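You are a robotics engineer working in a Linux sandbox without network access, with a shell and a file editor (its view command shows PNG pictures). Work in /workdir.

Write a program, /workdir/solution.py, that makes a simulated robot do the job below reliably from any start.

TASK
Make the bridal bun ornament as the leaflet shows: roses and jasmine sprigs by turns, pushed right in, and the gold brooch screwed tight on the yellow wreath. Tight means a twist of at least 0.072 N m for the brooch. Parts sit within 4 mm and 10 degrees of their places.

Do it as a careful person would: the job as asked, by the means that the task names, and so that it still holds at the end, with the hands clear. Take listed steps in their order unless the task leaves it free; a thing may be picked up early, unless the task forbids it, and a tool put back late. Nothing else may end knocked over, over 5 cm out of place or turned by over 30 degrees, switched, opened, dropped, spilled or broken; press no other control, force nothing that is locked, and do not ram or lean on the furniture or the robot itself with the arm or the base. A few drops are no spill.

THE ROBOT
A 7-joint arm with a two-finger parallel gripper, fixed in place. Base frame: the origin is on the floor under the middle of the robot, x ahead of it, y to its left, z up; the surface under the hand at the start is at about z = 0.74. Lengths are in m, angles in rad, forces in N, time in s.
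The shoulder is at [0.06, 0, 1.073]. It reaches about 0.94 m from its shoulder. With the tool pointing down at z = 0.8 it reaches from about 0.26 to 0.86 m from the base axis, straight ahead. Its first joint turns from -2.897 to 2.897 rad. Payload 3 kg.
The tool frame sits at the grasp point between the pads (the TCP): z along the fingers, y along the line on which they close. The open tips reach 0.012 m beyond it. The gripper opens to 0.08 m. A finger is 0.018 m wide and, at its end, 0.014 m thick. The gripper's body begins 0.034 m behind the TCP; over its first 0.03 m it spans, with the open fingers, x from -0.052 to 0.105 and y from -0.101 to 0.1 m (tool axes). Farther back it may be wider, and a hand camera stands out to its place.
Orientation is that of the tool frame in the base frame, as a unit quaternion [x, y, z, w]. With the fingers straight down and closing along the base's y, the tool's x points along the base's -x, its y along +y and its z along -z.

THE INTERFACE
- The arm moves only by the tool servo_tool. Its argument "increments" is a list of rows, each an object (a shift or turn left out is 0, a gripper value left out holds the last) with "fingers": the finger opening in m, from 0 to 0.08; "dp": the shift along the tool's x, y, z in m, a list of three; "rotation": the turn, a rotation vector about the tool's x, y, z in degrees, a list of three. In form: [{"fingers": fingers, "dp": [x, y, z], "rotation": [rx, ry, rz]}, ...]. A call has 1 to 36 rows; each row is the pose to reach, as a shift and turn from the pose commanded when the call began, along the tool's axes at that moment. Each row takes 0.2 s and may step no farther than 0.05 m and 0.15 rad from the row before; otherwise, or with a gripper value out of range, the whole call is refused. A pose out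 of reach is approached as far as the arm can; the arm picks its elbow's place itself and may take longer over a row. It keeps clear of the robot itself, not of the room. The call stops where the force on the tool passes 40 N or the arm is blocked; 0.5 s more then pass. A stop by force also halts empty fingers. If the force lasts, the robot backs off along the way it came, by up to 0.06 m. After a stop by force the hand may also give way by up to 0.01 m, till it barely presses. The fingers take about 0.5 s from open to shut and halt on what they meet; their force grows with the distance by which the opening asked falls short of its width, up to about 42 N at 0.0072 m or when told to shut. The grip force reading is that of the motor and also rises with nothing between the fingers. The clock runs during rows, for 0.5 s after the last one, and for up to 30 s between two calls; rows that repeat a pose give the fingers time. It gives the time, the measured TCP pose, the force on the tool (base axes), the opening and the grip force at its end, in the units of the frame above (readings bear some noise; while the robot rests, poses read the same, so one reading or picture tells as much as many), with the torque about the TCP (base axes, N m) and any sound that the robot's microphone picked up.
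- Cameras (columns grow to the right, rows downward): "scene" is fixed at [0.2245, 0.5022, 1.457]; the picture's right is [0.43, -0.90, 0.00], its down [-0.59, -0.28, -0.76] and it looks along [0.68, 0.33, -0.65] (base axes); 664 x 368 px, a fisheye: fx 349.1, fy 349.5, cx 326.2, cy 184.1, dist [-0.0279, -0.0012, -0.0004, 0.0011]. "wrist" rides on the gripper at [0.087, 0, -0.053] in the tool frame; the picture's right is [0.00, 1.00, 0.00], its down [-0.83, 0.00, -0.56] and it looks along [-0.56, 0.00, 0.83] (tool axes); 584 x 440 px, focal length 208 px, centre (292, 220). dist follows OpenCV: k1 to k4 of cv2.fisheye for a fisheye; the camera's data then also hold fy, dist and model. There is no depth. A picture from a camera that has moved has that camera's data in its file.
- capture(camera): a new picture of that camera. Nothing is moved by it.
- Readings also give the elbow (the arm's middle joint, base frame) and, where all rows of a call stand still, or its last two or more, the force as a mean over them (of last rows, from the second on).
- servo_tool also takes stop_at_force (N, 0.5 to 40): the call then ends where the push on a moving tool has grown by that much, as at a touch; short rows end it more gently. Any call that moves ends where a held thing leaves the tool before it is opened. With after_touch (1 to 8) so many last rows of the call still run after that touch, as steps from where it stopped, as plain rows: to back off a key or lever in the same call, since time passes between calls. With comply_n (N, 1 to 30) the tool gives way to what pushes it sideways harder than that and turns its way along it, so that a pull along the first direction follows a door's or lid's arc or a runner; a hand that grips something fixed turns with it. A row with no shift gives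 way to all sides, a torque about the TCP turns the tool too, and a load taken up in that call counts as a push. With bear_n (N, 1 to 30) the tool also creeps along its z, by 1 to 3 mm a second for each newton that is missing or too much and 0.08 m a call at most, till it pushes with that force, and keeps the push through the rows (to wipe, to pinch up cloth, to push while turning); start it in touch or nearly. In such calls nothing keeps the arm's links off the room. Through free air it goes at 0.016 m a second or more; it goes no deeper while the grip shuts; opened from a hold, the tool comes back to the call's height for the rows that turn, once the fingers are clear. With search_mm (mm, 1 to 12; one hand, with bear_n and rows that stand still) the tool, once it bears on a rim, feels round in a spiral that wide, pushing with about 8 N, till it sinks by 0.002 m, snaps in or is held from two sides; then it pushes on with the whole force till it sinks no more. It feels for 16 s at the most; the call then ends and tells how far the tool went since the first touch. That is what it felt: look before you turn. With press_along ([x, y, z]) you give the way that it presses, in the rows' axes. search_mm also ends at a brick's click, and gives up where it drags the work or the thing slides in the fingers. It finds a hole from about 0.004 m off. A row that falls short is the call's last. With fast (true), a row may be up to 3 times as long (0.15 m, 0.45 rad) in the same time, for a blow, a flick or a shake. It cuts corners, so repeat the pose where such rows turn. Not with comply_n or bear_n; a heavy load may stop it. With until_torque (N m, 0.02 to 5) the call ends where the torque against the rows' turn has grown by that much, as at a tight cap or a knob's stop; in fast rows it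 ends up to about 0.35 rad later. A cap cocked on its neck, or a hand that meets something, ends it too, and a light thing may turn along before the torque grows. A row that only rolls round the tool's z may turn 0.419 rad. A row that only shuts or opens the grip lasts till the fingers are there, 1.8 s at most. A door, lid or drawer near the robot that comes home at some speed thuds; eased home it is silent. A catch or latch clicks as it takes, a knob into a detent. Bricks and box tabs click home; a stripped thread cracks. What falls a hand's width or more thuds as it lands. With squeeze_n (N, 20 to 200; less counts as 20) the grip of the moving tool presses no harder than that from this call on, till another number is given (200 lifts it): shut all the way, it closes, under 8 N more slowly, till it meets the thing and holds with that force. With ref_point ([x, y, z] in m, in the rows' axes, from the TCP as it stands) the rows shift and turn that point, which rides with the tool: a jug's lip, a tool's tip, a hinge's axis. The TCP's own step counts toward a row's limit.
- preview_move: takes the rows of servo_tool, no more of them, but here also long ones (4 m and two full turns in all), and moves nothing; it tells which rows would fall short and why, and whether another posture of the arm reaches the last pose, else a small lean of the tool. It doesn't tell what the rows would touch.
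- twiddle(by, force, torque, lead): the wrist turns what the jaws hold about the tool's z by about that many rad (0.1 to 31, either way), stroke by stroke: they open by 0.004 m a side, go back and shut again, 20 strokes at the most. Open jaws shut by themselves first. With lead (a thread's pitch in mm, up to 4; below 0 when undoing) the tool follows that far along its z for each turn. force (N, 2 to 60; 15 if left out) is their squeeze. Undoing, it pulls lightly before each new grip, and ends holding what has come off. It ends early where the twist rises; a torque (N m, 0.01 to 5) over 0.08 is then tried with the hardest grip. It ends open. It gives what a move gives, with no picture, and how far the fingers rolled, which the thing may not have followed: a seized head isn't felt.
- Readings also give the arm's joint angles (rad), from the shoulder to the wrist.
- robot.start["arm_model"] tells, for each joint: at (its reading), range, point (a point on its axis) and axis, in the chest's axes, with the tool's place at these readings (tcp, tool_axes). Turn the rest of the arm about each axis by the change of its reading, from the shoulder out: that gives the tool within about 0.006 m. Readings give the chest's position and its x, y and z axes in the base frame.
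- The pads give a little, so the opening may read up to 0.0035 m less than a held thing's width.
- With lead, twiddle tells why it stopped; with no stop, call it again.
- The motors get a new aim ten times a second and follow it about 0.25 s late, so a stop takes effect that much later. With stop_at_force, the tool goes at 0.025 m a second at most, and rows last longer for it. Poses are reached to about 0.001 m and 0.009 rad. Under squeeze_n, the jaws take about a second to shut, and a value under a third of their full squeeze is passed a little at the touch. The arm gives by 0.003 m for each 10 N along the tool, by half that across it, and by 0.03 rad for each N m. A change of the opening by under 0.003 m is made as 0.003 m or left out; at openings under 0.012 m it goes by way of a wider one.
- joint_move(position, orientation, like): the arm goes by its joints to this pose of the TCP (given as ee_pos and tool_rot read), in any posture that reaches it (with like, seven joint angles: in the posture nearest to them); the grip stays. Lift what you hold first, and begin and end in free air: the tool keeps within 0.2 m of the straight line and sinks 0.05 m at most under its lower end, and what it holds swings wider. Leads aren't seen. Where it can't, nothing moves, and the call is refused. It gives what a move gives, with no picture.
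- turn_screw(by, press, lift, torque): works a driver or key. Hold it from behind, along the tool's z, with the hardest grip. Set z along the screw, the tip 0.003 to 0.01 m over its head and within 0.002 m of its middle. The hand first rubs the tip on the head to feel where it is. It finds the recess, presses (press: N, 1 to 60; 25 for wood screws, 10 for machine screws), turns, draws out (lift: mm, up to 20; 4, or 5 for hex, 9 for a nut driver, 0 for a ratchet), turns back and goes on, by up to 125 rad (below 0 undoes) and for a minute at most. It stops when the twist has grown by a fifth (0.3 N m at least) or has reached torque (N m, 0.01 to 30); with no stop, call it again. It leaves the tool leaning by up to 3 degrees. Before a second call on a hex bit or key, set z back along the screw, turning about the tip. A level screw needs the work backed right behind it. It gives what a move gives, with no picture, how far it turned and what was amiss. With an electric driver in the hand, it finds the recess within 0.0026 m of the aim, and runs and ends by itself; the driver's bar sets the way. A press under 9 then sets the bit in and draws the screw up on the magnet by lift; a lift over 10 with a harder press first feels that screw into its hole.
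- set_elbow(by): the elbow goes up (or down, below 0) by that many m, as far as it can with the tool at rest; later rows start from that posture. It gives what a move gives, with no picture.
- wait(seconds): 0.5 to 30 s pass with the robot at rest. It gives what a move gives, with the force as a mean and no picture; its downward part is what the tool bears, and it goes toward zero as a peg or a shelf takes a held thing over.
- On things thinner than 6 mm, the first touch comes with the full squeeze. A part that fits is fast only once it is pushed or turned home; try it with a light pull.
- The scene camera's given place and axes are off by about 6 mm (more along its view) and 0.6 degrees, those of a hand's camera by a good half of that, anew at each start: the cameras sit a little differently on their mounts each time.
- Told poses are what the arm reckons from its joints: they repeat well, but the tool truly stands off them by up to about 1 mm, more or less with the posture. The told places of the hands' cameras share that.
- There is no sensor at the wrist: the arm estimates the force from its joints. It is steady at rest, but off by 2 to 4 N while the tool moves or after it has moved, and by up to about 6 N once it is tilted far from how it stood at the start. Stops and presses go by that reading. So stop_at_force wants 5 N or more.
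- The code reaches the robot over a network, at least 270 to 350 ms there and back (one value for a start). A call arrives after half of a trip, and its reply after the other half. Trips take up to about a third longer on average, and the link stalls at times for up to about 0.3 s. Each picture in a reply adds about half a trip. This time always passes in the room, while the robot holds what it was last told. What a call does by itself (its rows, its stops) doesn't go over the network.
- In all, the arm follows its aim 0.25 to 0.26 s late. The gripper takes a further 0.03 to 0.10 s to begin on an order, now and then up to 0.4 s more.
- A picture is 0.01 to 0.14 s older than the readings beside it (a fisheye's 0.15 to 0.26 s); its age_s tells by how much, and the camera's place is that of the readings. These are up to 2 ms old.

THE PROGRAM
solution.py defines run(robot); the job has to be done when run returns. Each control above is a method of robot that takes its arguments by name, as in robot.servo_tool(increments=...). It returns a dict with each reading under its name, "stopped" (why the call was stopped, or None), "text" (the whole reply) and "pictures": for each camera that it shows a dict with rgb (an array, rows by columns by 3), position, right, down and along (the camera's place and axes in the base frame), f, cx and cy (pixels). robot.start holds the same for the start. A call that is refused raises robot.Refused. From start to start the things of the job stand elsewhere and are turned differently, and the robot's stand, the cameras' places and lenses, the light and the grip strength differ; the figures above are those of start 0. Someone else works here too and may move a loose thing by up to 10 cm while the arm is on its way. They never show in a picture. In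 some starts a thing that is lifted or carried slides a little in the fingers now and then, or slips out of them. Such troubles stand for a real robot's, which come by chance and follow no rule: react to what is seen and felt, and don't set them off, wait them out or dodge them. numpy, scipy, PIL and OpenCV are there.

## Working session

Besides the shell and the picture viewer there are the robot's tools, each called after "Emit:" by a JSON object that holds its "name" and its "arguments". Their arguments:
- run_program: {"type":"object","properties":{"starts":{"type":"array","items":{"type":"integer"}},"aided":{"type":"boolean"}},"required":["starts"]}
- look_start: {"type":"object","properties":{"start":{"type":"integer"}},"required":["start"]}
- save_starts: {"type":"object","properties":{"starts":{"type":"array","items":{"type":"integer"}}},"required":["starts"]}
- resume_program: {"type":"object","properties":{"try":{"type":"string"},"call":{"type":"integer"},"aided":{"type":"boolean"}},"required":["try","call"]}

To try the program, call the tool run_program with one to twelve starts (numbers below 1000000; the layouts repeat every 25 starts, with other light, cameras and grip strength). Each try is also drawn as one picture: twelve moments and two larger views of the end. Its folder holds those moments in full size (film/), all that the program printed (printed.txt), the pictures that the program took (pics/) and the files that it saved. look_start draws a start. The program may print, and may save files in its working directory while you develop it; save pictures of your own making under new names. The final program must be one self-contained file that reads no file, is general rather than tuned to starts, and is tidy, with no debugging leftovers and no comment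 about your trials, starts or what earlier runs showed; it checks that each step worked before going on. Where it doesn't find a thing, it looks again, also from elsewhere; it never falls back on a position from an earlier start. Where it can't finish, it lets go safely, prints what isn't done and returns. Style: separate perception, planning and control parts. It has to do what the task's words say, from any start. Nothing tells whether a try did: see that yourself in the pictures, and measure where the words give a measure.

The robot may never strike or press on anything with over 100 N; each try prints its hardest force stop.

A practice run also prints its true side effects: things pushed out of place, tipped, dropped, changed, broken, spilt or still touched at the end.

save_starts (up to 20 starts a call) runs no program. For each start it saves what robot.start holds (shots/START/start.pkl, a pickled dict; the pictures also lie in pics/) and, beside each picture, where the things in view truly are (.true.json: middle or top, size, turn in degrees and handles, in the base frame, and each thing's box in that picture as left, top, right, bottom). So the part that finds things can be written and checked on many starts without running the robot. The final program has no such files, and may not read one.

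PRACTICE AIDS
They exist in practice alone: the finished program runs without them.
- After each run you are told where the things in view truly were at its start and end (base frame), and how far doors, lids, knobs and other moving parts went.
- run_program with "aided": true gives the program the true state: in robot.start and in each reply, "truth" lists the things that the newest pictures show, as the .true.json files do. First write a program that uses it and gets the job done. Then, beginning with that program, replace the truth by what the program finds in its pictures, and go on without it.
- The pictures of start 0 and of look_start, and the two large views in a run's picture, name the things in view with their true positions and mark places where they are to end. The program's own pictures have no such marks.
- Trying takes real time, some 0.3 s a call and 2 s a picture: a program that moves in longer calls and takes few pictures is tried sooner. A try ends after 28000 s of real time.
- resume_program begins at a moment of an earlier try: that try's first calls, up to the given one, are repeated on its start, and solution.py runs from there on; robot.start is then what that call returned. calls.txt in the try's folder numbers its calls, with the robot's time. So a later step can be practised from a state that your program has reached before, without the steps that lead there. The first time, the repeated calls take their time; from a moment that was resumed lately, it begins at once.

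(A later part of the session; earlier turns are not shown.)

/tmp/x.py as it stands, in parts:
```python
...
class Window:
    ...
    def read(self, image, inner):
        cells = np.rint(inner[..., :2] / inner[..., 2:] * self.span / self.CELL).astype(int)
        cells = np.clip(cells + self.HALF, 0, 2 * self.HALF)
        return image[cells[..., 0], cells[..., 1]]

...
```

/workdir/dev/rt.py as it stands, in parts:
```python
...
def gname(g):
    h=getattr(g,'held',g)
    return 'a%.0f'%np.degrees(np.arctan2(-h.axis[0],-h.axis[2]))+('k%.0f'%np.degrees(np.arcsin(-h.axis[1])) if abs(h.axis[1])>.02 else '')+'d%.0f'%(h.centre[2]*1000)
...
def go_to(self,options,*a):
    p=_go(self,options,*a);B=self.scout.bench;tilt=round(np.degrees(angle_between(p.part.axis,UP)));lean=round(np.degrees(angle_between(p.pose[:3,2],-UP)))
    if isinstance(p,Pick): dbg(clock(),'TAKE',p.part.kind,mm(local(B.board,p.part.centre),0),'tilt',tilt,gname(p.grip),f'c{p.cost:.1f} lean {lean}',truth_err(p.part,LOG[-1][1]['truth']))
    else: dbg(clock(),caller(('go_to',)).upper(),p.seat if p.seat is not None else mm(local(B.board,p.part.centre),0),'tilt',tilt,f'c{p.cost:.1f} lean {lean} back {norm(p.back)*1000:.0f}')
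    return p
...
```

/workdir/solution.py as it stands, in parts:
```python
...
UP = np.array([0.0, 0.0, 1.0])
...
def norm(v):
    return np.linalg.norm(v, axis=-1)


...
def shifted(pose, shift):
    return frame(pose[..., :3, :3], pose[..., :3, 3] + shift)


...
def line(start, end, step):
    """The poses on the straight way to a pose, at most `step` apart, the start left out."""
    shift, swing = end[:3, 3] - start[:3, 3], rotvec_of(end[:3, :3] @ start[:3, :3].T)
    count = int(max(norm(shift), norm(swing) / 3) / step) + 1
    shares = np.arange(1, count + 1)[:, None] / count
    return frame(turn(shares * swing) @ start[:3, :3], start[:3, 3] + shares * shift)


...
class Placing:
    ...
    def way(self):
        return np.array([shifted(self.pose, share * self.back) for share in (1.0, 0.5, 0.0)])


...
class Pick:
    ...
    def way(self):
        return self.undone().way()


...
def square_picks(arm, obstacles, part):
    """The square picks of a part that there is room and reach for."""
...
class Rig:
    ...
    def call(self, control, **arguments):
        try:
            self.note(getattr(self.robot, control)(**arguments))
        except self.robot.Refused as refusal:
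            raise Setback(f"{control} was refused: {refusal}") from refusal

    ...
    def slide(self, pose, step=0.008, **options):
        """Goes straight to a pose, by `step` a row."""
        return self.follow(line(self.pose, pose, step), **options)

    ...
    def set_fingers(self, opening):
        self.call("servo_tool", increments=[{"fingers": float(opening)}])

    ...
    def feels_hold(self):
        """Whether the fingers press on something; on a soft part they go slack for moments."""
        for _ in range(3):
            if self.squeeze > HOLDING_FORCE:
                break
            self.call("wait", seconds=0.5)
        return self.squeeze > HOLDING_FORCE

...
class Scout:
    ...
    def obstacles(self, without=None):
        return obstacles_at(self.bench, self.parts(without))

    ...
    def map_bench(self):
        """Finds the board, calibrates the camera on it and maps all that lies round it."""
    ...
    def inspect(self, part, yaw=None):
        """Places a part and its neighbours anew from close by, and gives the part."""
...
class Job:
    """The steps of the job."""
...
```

View /tmp/m.png

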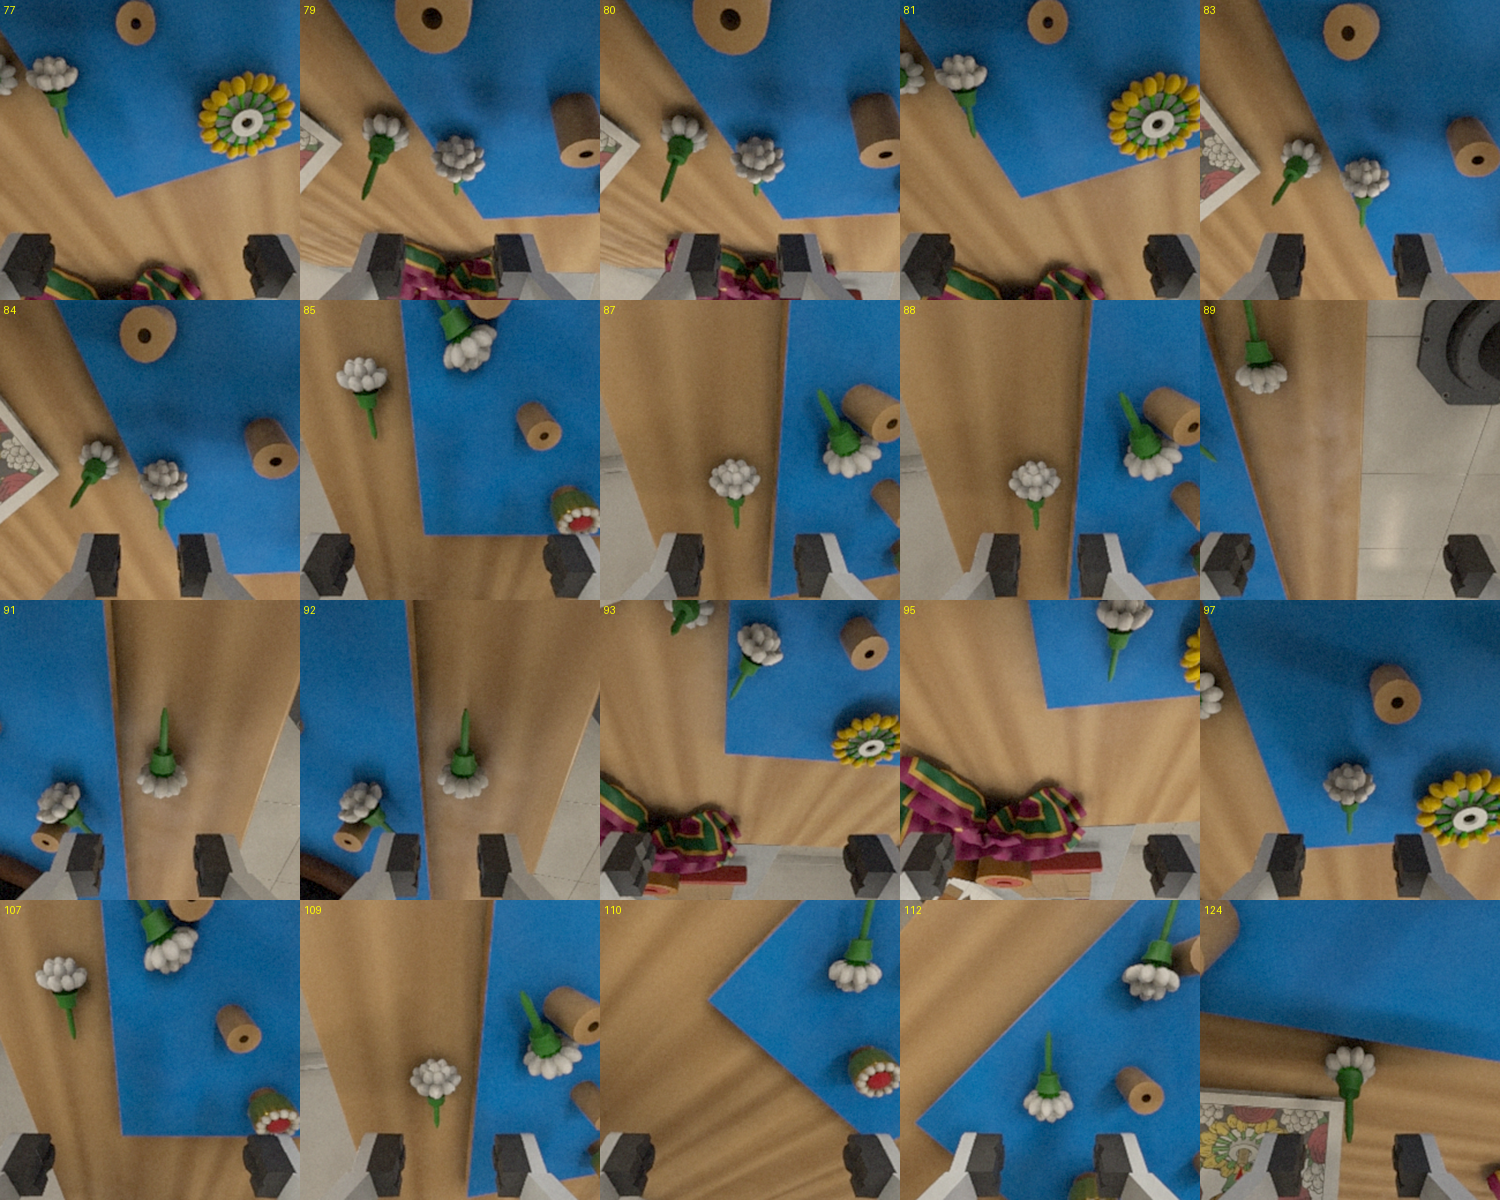

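```bash
cd /workdir && grep -n "FIRMER" -B32 -A12 src/2[02]*.py | cut -d- -f3- | head -90; cat dev/w25.py | head -40
```

```text
# =============================================================================
# Planning
# =============================================================================

FAR, ROUTE_ROOM, CRUISE_Z, STRAIGHT_ELBOW = 0.04, 0.014, 1.1, 0.47
STATE_SCALE = np.array([1.0, 1.0, 1.0, 0.15, 0.15, 0.15, 0.0])
CLEAR_SIGHT = np.radians(20.0)
HOVER, PICK_ROOM, ASTRIDE = 0.045, (0.0005, 0.004), 0.012
0.002)
RETRY_COST, REGRIP_COST, GOOD_COST = 2.0, 3.0, 5.5
ROLLS, FINE_ROLLS = np.radians(np.arange(0, 360, 10)), np.radians(np.arange(0, 360, 5))
SLANTS = np.radians([*range(-170, 181, 10), 35, 45, 55])

# The bounds of a makeshift grip: the tool's yaw, its pitch and its cant, and where the part's middle
# lies across and along the fingers.
MAKESHIFT_BOUNDS = {kind: np.array([(-4.0, -0.8, -0.38, -offset, 0.004), (4.0, 1.0, 0.38, offset, 0.017)])
                    for kind, offset in {"rose": 0.005, "jasmine": 0.005, "wreath": 0.013, "brooch": 0.008}.items()}

# A nudge begins so far behind a part and goes so far before it touches. Its bounds:
# the tool's yaw, its pitch and its cant, and where the fingertip is beside and over the part's middle.
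NUDGE_STANDOFF, NUDGE_SLACK = 0.0175, 0.009
import glob,re,sys
for f in sorted(glob.glob('runs/0[4-9]*/dbg.txt')):
    if len(sys.argv)>1 and f[5:8]<sys.argv[1]: continue
    L=open(f).read().split('\n')
    for i,l in enumerate(L):
        if 'TAKE wreath' in l:
            s=[];res='?'
            for m in L[i+1:i+40]:
                k=re.search(r'\d (\w+) w([\d.]+)/([\d.]+)',m)
                if k and k[1]=='let_go': res='ok';break
                if k and float(k[2])<56: s.append(k[1][0]+k[2]+'/'+k[3]+('!' if 'left the' in m else ''))
                if 'SETBACK' in m: res=m.split('SETBACK')[1][4:24];break
            g=re.search(r'(\[.*?\]) tilt (\d+) (\S+)',l)
            print(f[5:8],f.split('start')[1].split('/')[0],g[1],g[2],g[3],' '.join(s[:3]+s[-1:]),res)
```

```bash
cd /workdir && grep -n "FIRMER" -B3 src/22_route.py; grep -n "class Handling" -B2 -A32 src/2*.py | cut -c18-
```

```text
@dataclass(frozen=True)
class Handling:
    """How a kind of part is handled. Where there is a choice, each option ends with its cost."""
    width: float      # between the fingers
    pinch: float      # the opening that holds it without harm
    depths: tuple     # of its centre between the fingers
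    trusted: float    # the depth of its middle beyond which a grip is unsure
    waist: float      # the place on its axis about which a grip is slanted
    openings: tuple   # of the fingers before they grip
    layings: tuple    # how far its axis may rise (degrees) as it is laid down, and its height then
    hover: float      # the height over its seat from which it goes straight in
    engaged: float    # the height under which the seat guides it
    probe: float      # the height at which that is checked
    shortfalls: tuple  # how far short of its seat it is let go
    release: float    # the opening that lets it go there
    room: tuple       # the least and the ample room for the hand there


PIN_HANDLING = Handling(
    width=0.027, pinch=0.0235, depths=((0.004, 0.0), (0.0065, 0.25), (0.009, 1.2)), trusted=0.011, waist=0.0,
    openings=((0.037, 0.0), (0.032, 0.5)),
    layings=((0, 0.015, 0.1), (15, 0.0155, 0.0), (-10, 0.0155, 0.3), (-20, 0.0155, 1.5), (30, 0.023, 1.0),
             (50, 0.034, 3.0), (-48, 0.015, 4.0), (-90, 0.012, 6.0)),
    hover=0.045, engaged=0.0233, probe=0.0165, shortfalls=((0.003, 0.0), (0.008, 0.5), (0.012, 1.2)),
    release=0.032, room=(0.002, 0.007))
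HANDLING = {
    "rose": PIN_HANDLING,
    "jasmine": PIN_HANDLING,
    "wreath": Handling(
        width=0.057, pinch=0.046, depths=((0.004, 0.0),), trusted=0.0125, waist=0.0,
        openings=((0.07, 0.0), (0.063, 0.5)),
        layings=((90, 0.014, 0.0), (60, 0.026, 1.0)), hover=0.05, engaged=0.0175, probe=0.014,
        shortfalls=((0.014, 0.0),), release=0.0595, room=(-0.004, 0.002)),
    "brooch": Handling(
```

```bash
cd /workdir && cat > dev/w31.py <<'E'
import glob,re,sys,collections
R=collections.defaultdict(list)
for f in sorted(glob.glob('runs/0[4-9]*/dbg.txt')):
    if f[5:8]<'047': continue
    L=open(f).read().split('\n')
    for i,l in enumerate(L):
        g=re.search(r'TAKE (rose|jasmine) (\[.*?\]) tilt (\d+) (\S+)',l)
        if not g or 'k' in g[4]: continue
        s=[];res=None
        for m in L[i+1:i+30]:
            k=re.search(r'\d (\w+) w([\d.]+)/([\d.]+)',m)
            if k and k[1] in('shut_on','feels_hold','take') and (s or k[1]=='shut_on'): s.append((k[1],float(k[2]),float(k[3])))
            elif k and s: res='ok';break
            if 'SETBACK' in m: res=m.split('SETBACK')[1][-20:];break
        if s and res:
            pre=[]
            for x in s:
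                if x[0]=='take': break
                pre.append(x)
            R[g[1]].append((pre,res,f[5:17],s))
for kind,v in R.items():
    print(kind,len(v))
    for lo,hi in((0,.25),(.25,.51),(.51,.8),(.8,1.1),(1.1,1.5),(1.5,2),(2,3),(3,4),(4,5),(5,99)):
        w=[x for x in v if lo<=x[0][0][2]<hi];print('  first',lo,hi,len(w),'fail',sum(x[1]!='ok' for x in w))
    for x in v:
        if x[0][0][2]<.8 or x[1]!='ok': print('   ',x[2],x[1],' '.join(f'{a[0]}{b}/{c}' for a,b,c in x[3]))
E
python dev/w31.py | cut -c1-200
```

```text
rose 462
  first 0 0.25 21 fail 3
  first 0.25 0.51 5 fail 0
  first 0.51 0.8 7 fail 0
  first 0.8 1.1 19 fail 0
  first 1.1 1.5 51 fail 3
  first 1.5 2 97 fail 3
  first 2 3 213 fail 2
  first 3 4 41 fail 0
  first 4 5 3 fail 0
  first 5 99 5 fail 0
    047_start62/ ok s23.4/0.1 s23.1/2.6 t23.1/2.4
    047_start64/ ok s23.1/0.1 s23.5/2.0 t23.5/1.6
    047_start64/ there is no free way s23.3/1.6 t23.3/1.5
    047_start64/ there is no free way s23.3/1.2 t23.3/1.1
    047_start65/ ingers miss the rose s23.5/0.0 f23.5/0.1 f23.5/0.0 f23.5/0.0 s37.5/0.0 s23.5/0.1 f23.5/0.1 f23.5/0.0 f23.5/0.0 s37.5/0.0
    051_start57/ s not in the fingers s23.1/1.5 t23.3/0.5 f23.3/0.7 t23.1/0.1 f23.1/0.0 f23.1/0.0 f23.1/0.1
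    051_start70/ ok s23.5/0.1 s22.9/0.5 f22.9/1.0 t22.9/1.3
    051_start72/ s not in the fingers s22.9/0.0 s23.1/1.9 t23.4/0.2 f23.4/0.1 f23.4/0.3 f23.4/0.1
    051_start72/ ok s22.6/0.1 s22.9/0.8 t22.9/0.9
    051_start73/ ok s22.6/0.4 s23.2/1.5 t23.0/1.4
    051_start74/ ok s23.4/0.1 s23.6/0.7 t23.6/1.9
    051_start84/ ok s22.8/0.5 s22.8/1.4 t22.8/1.5
    054_start62/ ok s22.8/0.1 s23.4/3.0 t23.4/2.4
    054_start62/ ok s23.4/0.3 s22.8/0.2 f22.8/0.7 t22.8/1.0
    054_start86/ ok s22.7/0.7 s22.7/1.0 t22.7/1.3
    056_start113 ok s22.9/0.0 s23.3/1.5 t23.3/0.8
    056_start114 ok s33.0/0.0 s21.5/3.5 t21.5/2.9
    056_start114 there is no free way s23.4/1.5 t23.4/1.6
    056_start114 there is no free way s23.4/1.4 t23.4/0.8
    056_start116 s not in the fingers s23.3/0.1 s24.0/9.1 t23.3/0.0 f23.3/0.1 f23.3/0.2 f23.3/0.1
    056_start117 ok s23.2/0.1 s23.2/0.0 f22.7/2.3 t22.7/2.3
    056_start117 ok s23.2/0.7 s23.2/1.6 t23.2/1.8
    056_start117 ok s23.2/0.2 s23.2/0.9 t23.2/1.3
    056_start117 ok s22.7/0.2 s23.2/1.4 t23.2/1.5
    065_start118 s not in the fingers s23.8/2.5 t23.2/0.1 f23.2/0.1 f23.2/0.0 f23.2/0.1
    065_start120 ok s23.8/0.7 t23.6/1.2 t23.6/0.5 f23.6/1.3
    065_start120 ok s23.6/0.1 s24.2/1.4 t24.2/1.9
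    065_start122 ok s23.4/0.2 s23.7/1.2 t23.7/0.5 f23.7/1.3
    065_start122 ok s23.4/0.2 s24.3/2.2 t24.3/1.7
    065_start138 ok s23.8/0.2 s23.8/2.2 t24.0/2.0
    065_start139 there is no free way s23.8/1.3 s23.8/0.3 f23.8/0.5 f23.8/0.8 t23.8/0.4 f23.8/1.1
    065_start140 ok s23.8/0.5 s23.8/1.2 t23.7/0.8
    065_start140 ok s22.9/0.7 s22.9/1.2 t22.9/1.1
    065_start142 ok s23.4/0.0 s24.2/2.3 t24.2/2.2
    068_start125 s not in the fingers s24.3/2.8 t23.6/0.0 f23.6/0.0 f23.6/0.0 f23.6/0.1 t23.6/0.0 f23.6/0.0 f23.6/0.1 f23.6/0.1
    068_start125 ok s23.6/0.7 s23.6/1.8 t23.6/1.5
    068_start126 ok s23.4/0.0 s23.8/1.5 t23.8/1.1
    068_start126 ok s23.8/0.6 t23.8/1.0
    068_start129 ok s23.8/0.7 t23.8/1.3 t23.8/1.1
    068_start130 ok s23.3/0.3 s24.4/2.0 t24.4/2.2
    068_start134 ok s23.5/0.1 s23.5/0.6 t23.5/0.8
jasmine 489
  first 0 0.25 13 fail 1
  first 0.25 0.51 7 fail 0
  first 0.51 0.8 3 fail 0
  first 0.8 1.1 18 fail 0
  first 1.1 1.5 49 fail 0
  first 1.5 2 92 fail 1
  first 2 3 256 fail 1
  first 3 4 40 fail 0
  first 4 5 3 fail 1
  first 5 99 8 fail 0
    047_start60/ ok s22.5/0.3 f22.9/0.9 t22.9/1.1 t22.9/1.1
    047_start65/ ok s23.0/0.1 s23.2/2.3 t23.2/2.2
    051_start72/ ok s23.2/0.1 s23.1/0.9 t23.1/1.1
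    051_start73/ ok s22.6/0.0 s23.0/0.4 f23.0/0.8 t23.0/1.2
    051_start86/ ok s23.0/0.6 t23.0/0.9 t23.0/1.2
    056_start113 ok s22.6/0.4 s22.9/1.3 t22.9/0.9
    056_start113 ok s22.9/0.0 s23.3/0.7 t23.3/0.8
    056_start114 ok s24.1/0.1 f24.1/0.0 f24.1/0.0 f24.1/0.0 s37.0/0.1 s21.1/1.4 t24.1/0.0 f24.1/0.1 f24.1/0.0 f24.1/0.0
    056_start114 s not in the fingers s21.1/1.9 t24.1/0.0 f24.1/0.1 f24.1/0.1 f24.1/0.1
    056_start117 ok s32.9/0.0 s22.7/2.2 t22.7/1.8
    056_start117 ok s23.2/0.1 s23.8/1.4 t23.2/0.0 f23.0/2.1 t23.0/2.7
    065_start118 ok s23.5/0.4 f23.5/0.6 t23.5/1.0 t23.5/1.0
    065_start120 ok s23.8/0.3 s24.4/2.0 t24.4/2.7
    065_start122 ok s24.0/0.3 f24.0/0.7 t24.0/1.0
    065_start122 s not in the fingers s22.7/4.6 t23.0/0.0 f23.0/0.2 f23.0/0.0 f23.0/0.0
    065_start122 ok s23.4/0.1 s23.7/0.7 t23.7/0.3 f23.7/0.6
    065_start122 ok s23.4/0.3 s24.0/2.5 t24.0/2.0
    065_start140 ok s22.9/0.1 s23.4/1.1 t23.4/0.7
    068_start126 ok s24.8/0.1 s24.1/2.2 t24.1/1.9
    068_start130 ok s23.3/0.7 s23.7/1.5 t23.7/0.9
    068_start134 ok s23.5/0.0 s23.8/1.0 t23.8/0.9
    071_start157 ok s22.3/0.7 s22.3/1.3 t22.3/0.8
    071_start157 ok s23.6/0.1 s23.6/1.4 t23.6/1.3
    071_start158 ok s23.0/0.5 s23.0/0.9 t23.0/1.6
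    077_start168  test s22.6/2.4 t22.6/0.8
    077_start173  test s23.8/0.1 s23.5/1.9 t23.4/0.3 f23.4/1.1
```

```bash
cd /workdir && grep -n "FIRMER" -B1 src/2[02]*.py; cat > dev/s33.py <<'E'
exec(open('/workdir/dev/rt.py').read())
def run(robot):
    j=Job(robot);s=j.scout;rig=j.rig
    s.map_bench()
    out=open('res.txt','w')
    spots=[p.centre for p in s.loose if p.kind=='jasmine'][:4]+[p.centre for p in s.loose if p.kind=='rose'][:1]
    for c in spots:
        try:
            w=s.inspect(min(s.loose,key=lambda p:norm(p.centre-c)))
            picks=sorted(square_picks(rig.arm,s.obstacles(w),w),key=lambda p:p.cost)[:16]
            pick=j.go_to(picks);j.tried=[]
            for pinch in (23.5,22.5,21.5):
                rig.slide(pick.pose,0.006)
                tr=[]
                def note(c): tr.append(f"{c}{rig.opening*1000:.1f}/{rig.squeeze}"+('!' if rig.stopped else ''))
                rig.set_fingers(pinch/1000);note('s')
                for _ in range(4): rig.call('wait',seconds=0.5);note('w')
                up=shifted(pick.pose,0.02*UP)
                for _ in range(3):
                    steps=np.linalg.inv(rig.pose)@line(rig.pose,up,0.008)
                    rig.call('servo_tool',increments=[{'dp':x[:3,3].tolist()} for x in steps]);note('t')
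                    if not rig.stopped: break
                ok=rig.feels_hold();note('f')
                print(w.kind,pinch,'ok' if ok else 'FAIL',gname(pick.grip),*tr,file=out,flush=True)
                if ok: rig.slide(pick.pose,0.006)
                rig.set_fingers(pick.opening)
            rig.slide(pick.way()[0])
        except Setback as e: print('setback',e)
    out.close()
E
echo "exec(open('/workdir/dev/s33.py').read())" > solution.py
```

```text
src/20_arm.py-8-HOVER, PICK_ROOM, ASTRIDE = 0.045, (0.0005, 0.004), 0.012
src/20_arm.py:9:GENTLER, FIRMER = (0.002, 0.001), (0.0, -0.0005, -0.002)
```

Emit:
{"name": "run_program", "arguments": {"starts": [182,176], "aided": true}}

```text
start 182: the program ran to its end; ended at 277 s after 164 calls; force stops 0; side effects: none; picture: runs/079_start182/film.png
truly, at the start (base frame, m): rose pin middle [0.291, 0.429, 0.762], turned -45.0 degrees; jasmine sprig middle [0.503, 0.414, 0.78], turned -5.0 degrees; rose pin middle [0.321, 0.4, 0.764], turned 9.0 degrees; jasmine sprig middle [0.367, 0.744, 0.766], turned 76.0 degrees; rose pin middle [0.412, 0.307, 0.749], turned -109.0 degrees; jasmine sprig middle [0.32, 0.737, 0.765], turned 23.0 degrees; rose pin middle [0.699, 0.23, 0.766], turned -164.0 degrees; jasmine sprig middle [0.445, 0.34, 0.765], turned 78.0 degrees; rose pin middle [0.08, 0.735, 0.749], turned -145.0 degrees; jasmine sprig middle [0.443, 0.274, 0.752], turned 31.0 degrees; crown wreath middle [0.213, 0.704, 0.768], turned -45.0 degrees; brooch middle [0.598, 0.318, 0.771], turned 135.0 degrees
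truly, at the end (base frame, m): rose pin middle [0.291, 0.429, 0.762], turned -44.0 degrees; jasmine sprig middle [0.502, 0.413, 0.78], turned -15.0 degrees; rose pin middle [0.321, 0.4, 0.764], turned 9.0 degrees; jasmine sprig middle [0.366, 0.743, 0.766], turned 75.0 degrees; rose pin middle [0.412, 0.308, 0.749], turned -111.0 degrees; jasmine sprig middle [0.323, 0.738, 0.765], turned 23.0 degrees; rose pin middle [0.699, 0.23, 0.766], turned -164.0 degrees; jasmine sprig middle [0.445, 0.344, 0.765], turned 78.0 degrees; rose pin middle [0.079, 0.735, 0.749], turned -145.0 degrees; jasmine sprig middle [0.443, 0.275, 0.753], turned 45.0 degrees; crown wreath middle [0.213, 0.704, 0.768], turned -45.0 degrees; brooch middle [0.598, 0.318, 0.771], turned 135.0 degrees; silk kerchief middle [0.215, 1.005, 0.765], its own corners [[0.152, 0.915, 0.804], [0.085, 1.011, 0.74], [0.341, 1.077, 0.741], [0.338, 0.953, 0.776]], 27% lying open; bun pad middle [0.414, 0.516, 0.793], turned -45.0 degrees; bun board middle [0.407, 0.509, 0.759], turned -45.0 degrees; red tape gun middle [0.07, 1.149, 0.769], turned 47.0 degrees
setback there is no room for the hand

start 176: the program ran to its end; ended at 228 s after 130 calls; force stops 0; side effects: none; picture: runs/079_start176/film.png
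truly, at the start (base frame, m): rose pin middle [0.725, 0.285, 0.753], turned 166.0 degrees; jasmine sprig middle [0.475, 0.407, 0.765], turned 52.0 degrees; rose pin middle [0.327, 0.72, 0.778], turned -44.0 degrees; jasmine sprig middle [0.511, 0.662, 0.766], turned 54.0 degrees; rose pin middle [0.275, 0.433, 0.766], turned 154.0 degrees; jasmine sprig middle [0.297, 0.725, 0.765], turned -54.0 degrees; rose pin middle [0.416, 0.322, 0.756], turned -95.0 degrees; jasmine sprig middle [0.355, 0.344, 0.749], turned -171.0 degrees; rose pin middle [0.342, 0.39, 0.749], turned 79.0 degrees; jasmine sprig middle [0.507, 0.306, 0.765], turned -161.0 degrees; crown wreath middle [0.213, 0.704, 0.768], turned -45.0 degrees; brooch middle [0.598, 0.318, 0.771], turned 135.0 degrees; bun pad middle [0.414, 0.516, 0.793], turned -45.0 degrees; bun board middle [0.407, 0.509, 0.759], turned -45.0 degrees
truly, at the end (base frame, m): rose pin middle [0.725, 0.285, 0.753], turned 166.0 degrees; jasmine sprig middle [0.475, 0.407, 0.765], turned 52.0 degrees; rose pin middle [0.327, 0.72, 0.778], turned -44.0 degrees; jasmine sprig middle [0.511, 0.662, 0.766], turned 54.0 degrees; rose pin middle [0.275, 0.433, 0.766], turned 154.0 degrees; jasmine sprig middle [0.297, 0.725, 0.765], turned -54.0 degrees; rose pin middle [0.415, 0.32, 0.756], turned -95.0 degrees; jasmine sprig middle [0.355, 0.343, 0.749], turned -172.0 degrees; rose pin middle [0.341, 0.391, 0.749], turned 75.0 degrees; jasmine sprig middle [0.507, 0.306, 0.765], turned -161.0 degrees; crown wreath middle [0.213, 0.704, 0.768], turned -45.0 degrees; brooch middle [0.598, 0.318, 0.771], turned 135.0 degrees; bun pad middle [0.414, 0.516, 0.793], turned -45.0 degrees; bun board middle [0.407, 0.509, 0.759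], turned -45.0 degrees; bun ornament leaflet middle [0.603, 0.736, 0.873], turned -55.0 degrees
setback there is no room for the hand
setback there is no room for the hand
```

```bash
cd /workdir && cp sol_v5.py solution.py; tail -n 20 runs/079_*/res.txt
```

```text
==> runs/079_start176/res.txt <==
jasmine 23.5 ok a-160d9 s23.2/1.3! w23.2/0.9 w23.2/1.5 w23.2/0.8 w23.2/1.1 t23.2/1.4 f23.2/1.4
jasmine 22.5 ok a-160d9 s23.2/2.4 w22.7/1.2 w22.7/1.6 w22.7/1.5 w22.7/1.4 t22.7/1.6 f22.7/1.6
jasmine 21.5 ok a-160d9 s21.8/2.8 w21.3/2.4 w21.3/1.8 w21.3/2.4 w21.3/2.6 t21.3/2.1! t21.3/2.2 f21.3/2.2
jasmine 23.5 ok a-80d4 s24.1/1.7 w24.4/2.2 w24.4/2.0 w24.1/2.5 w24.4/3.0 t24.4/2.7 f24.4/2.7
jasmine 22.5 ok a-80d4 s23.2/2.3 w23.0/1.5 w23.0/1.5 w23.0/1.0 w23.0/1.7 t23.0/1.0 f23.0/1.0
jasmine 21.5 ok a-80d4 s16.8/11.5! w22.1/2.1 w22.1/2.0 w22.1/1.8 w22.1/2.3 t22.1/1.2 f22.1/1.2
rose 23.5 ok a50d4 s24.1/2.3 w24.4/2.6 w24.4/2.9 w24.1/2.5 w24.4/2.4 t24.4/3.0 f24.4/3.0
rose 22.5 ok a50d4 s23.5/3.2 w23.5/2.6 w23.5/2.8 w23.5/3.0 w23.5/3.0 t23.8/3.0 f23.8/3.0
rose 21.5 ok a50d4 s17.6/14.5! w21.8/3.2 w22.1/2.2 w22.4/2.4 w22.4/3.2 t22.4/3.5 f22.4/3.5

==> runs/079_start182/res.txt <==
jasmine 23.5 ok a-170d9 s23.2/1.4! w23.0/1.3 w23.0/1.2 w23.0/1.2 w23.0/0.9 t23.0/0.6 f23.0/0.6
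jasmine 22.5 ok a-170d9 s22.8/1.7 w22.6/1.5 w22.6/1.2 w22.6/1.4 w22.6/1.5 t22.6/1.4 f22.6/1.4
jasmine 21.5 ok a-170d9 s20.6/3.6! w20.4/3.1 w20.4/2.8 w20.4/2.6 w20.4/2.7 t20.4/3.2 f20.4/3.2
jasmine 23.5 FAIL a-0d4 s23.8/0.1! w23.6/0.3 w24.6/1.7 w23.6/0.1 w23.6/0.0 t23.2/0.0 f23.2/0.1
jasmine 22.5 ok a-0d4 s22.4/3.1 w22.0/1.9 w22.0/2.1 w22.0/1.8 w22.0/1.6 t22.0/1.7! t22.0/1.5 f22.0/1.5
jasmine 21.5 ok a-0d4 s17.6/11.2! w17.8/11.6 w22.6/3.5 w21.8/1.8 w22.4/3.2 t22.4/3.0 f22.4/3.0
jasmine 23.5 ok a-60d6 s23.4/2.2! w23.2/1.5 w23.4/1.8 w23.4/2.3 w23.6/1.8 t23.6/1.9 f23.6/1.9
jasmine 22.5 ok a-60d6 s21.6/2.6! w21.6/2.0 w21.6/2.5 w21.6/2.2 w21.6/1.7 t21.6/1.5 f21.6/1.5
jasmine 21.5 ok a-60d6 s21.2/4.3 w20.6/2.8 w20.6/3.1 w20.6/2.4 w20.6/2.6 t20.6/2.6! t20.6/2.7 f20.6/2.7
rose 23.5 ok a-70d4 s23.8/2.8 w23.6/2.6 w23.6/2.3 w23.8/2.6 w23.8/3.1 t23.8/3.4 f23.8/3.4
rose 22.5 ok a-70d4 s18.0/10.2! w23.0/3.0 w23.2/2.5 w23.4/2.7 w23.4/2.8 t23.4/2.6 f23.4/2.6
rose 21.5 ok a-70d4 s18.4/0.9! w22.6/3.1 w22.6/3.2 w22.4/2.3 w22.0/2.0 t22.0/1.2 f22.0/1.2
```

```bash
cd /workdir && cmp solution.py runs/078_start174/solution.py && echo same
```

```text
same
```

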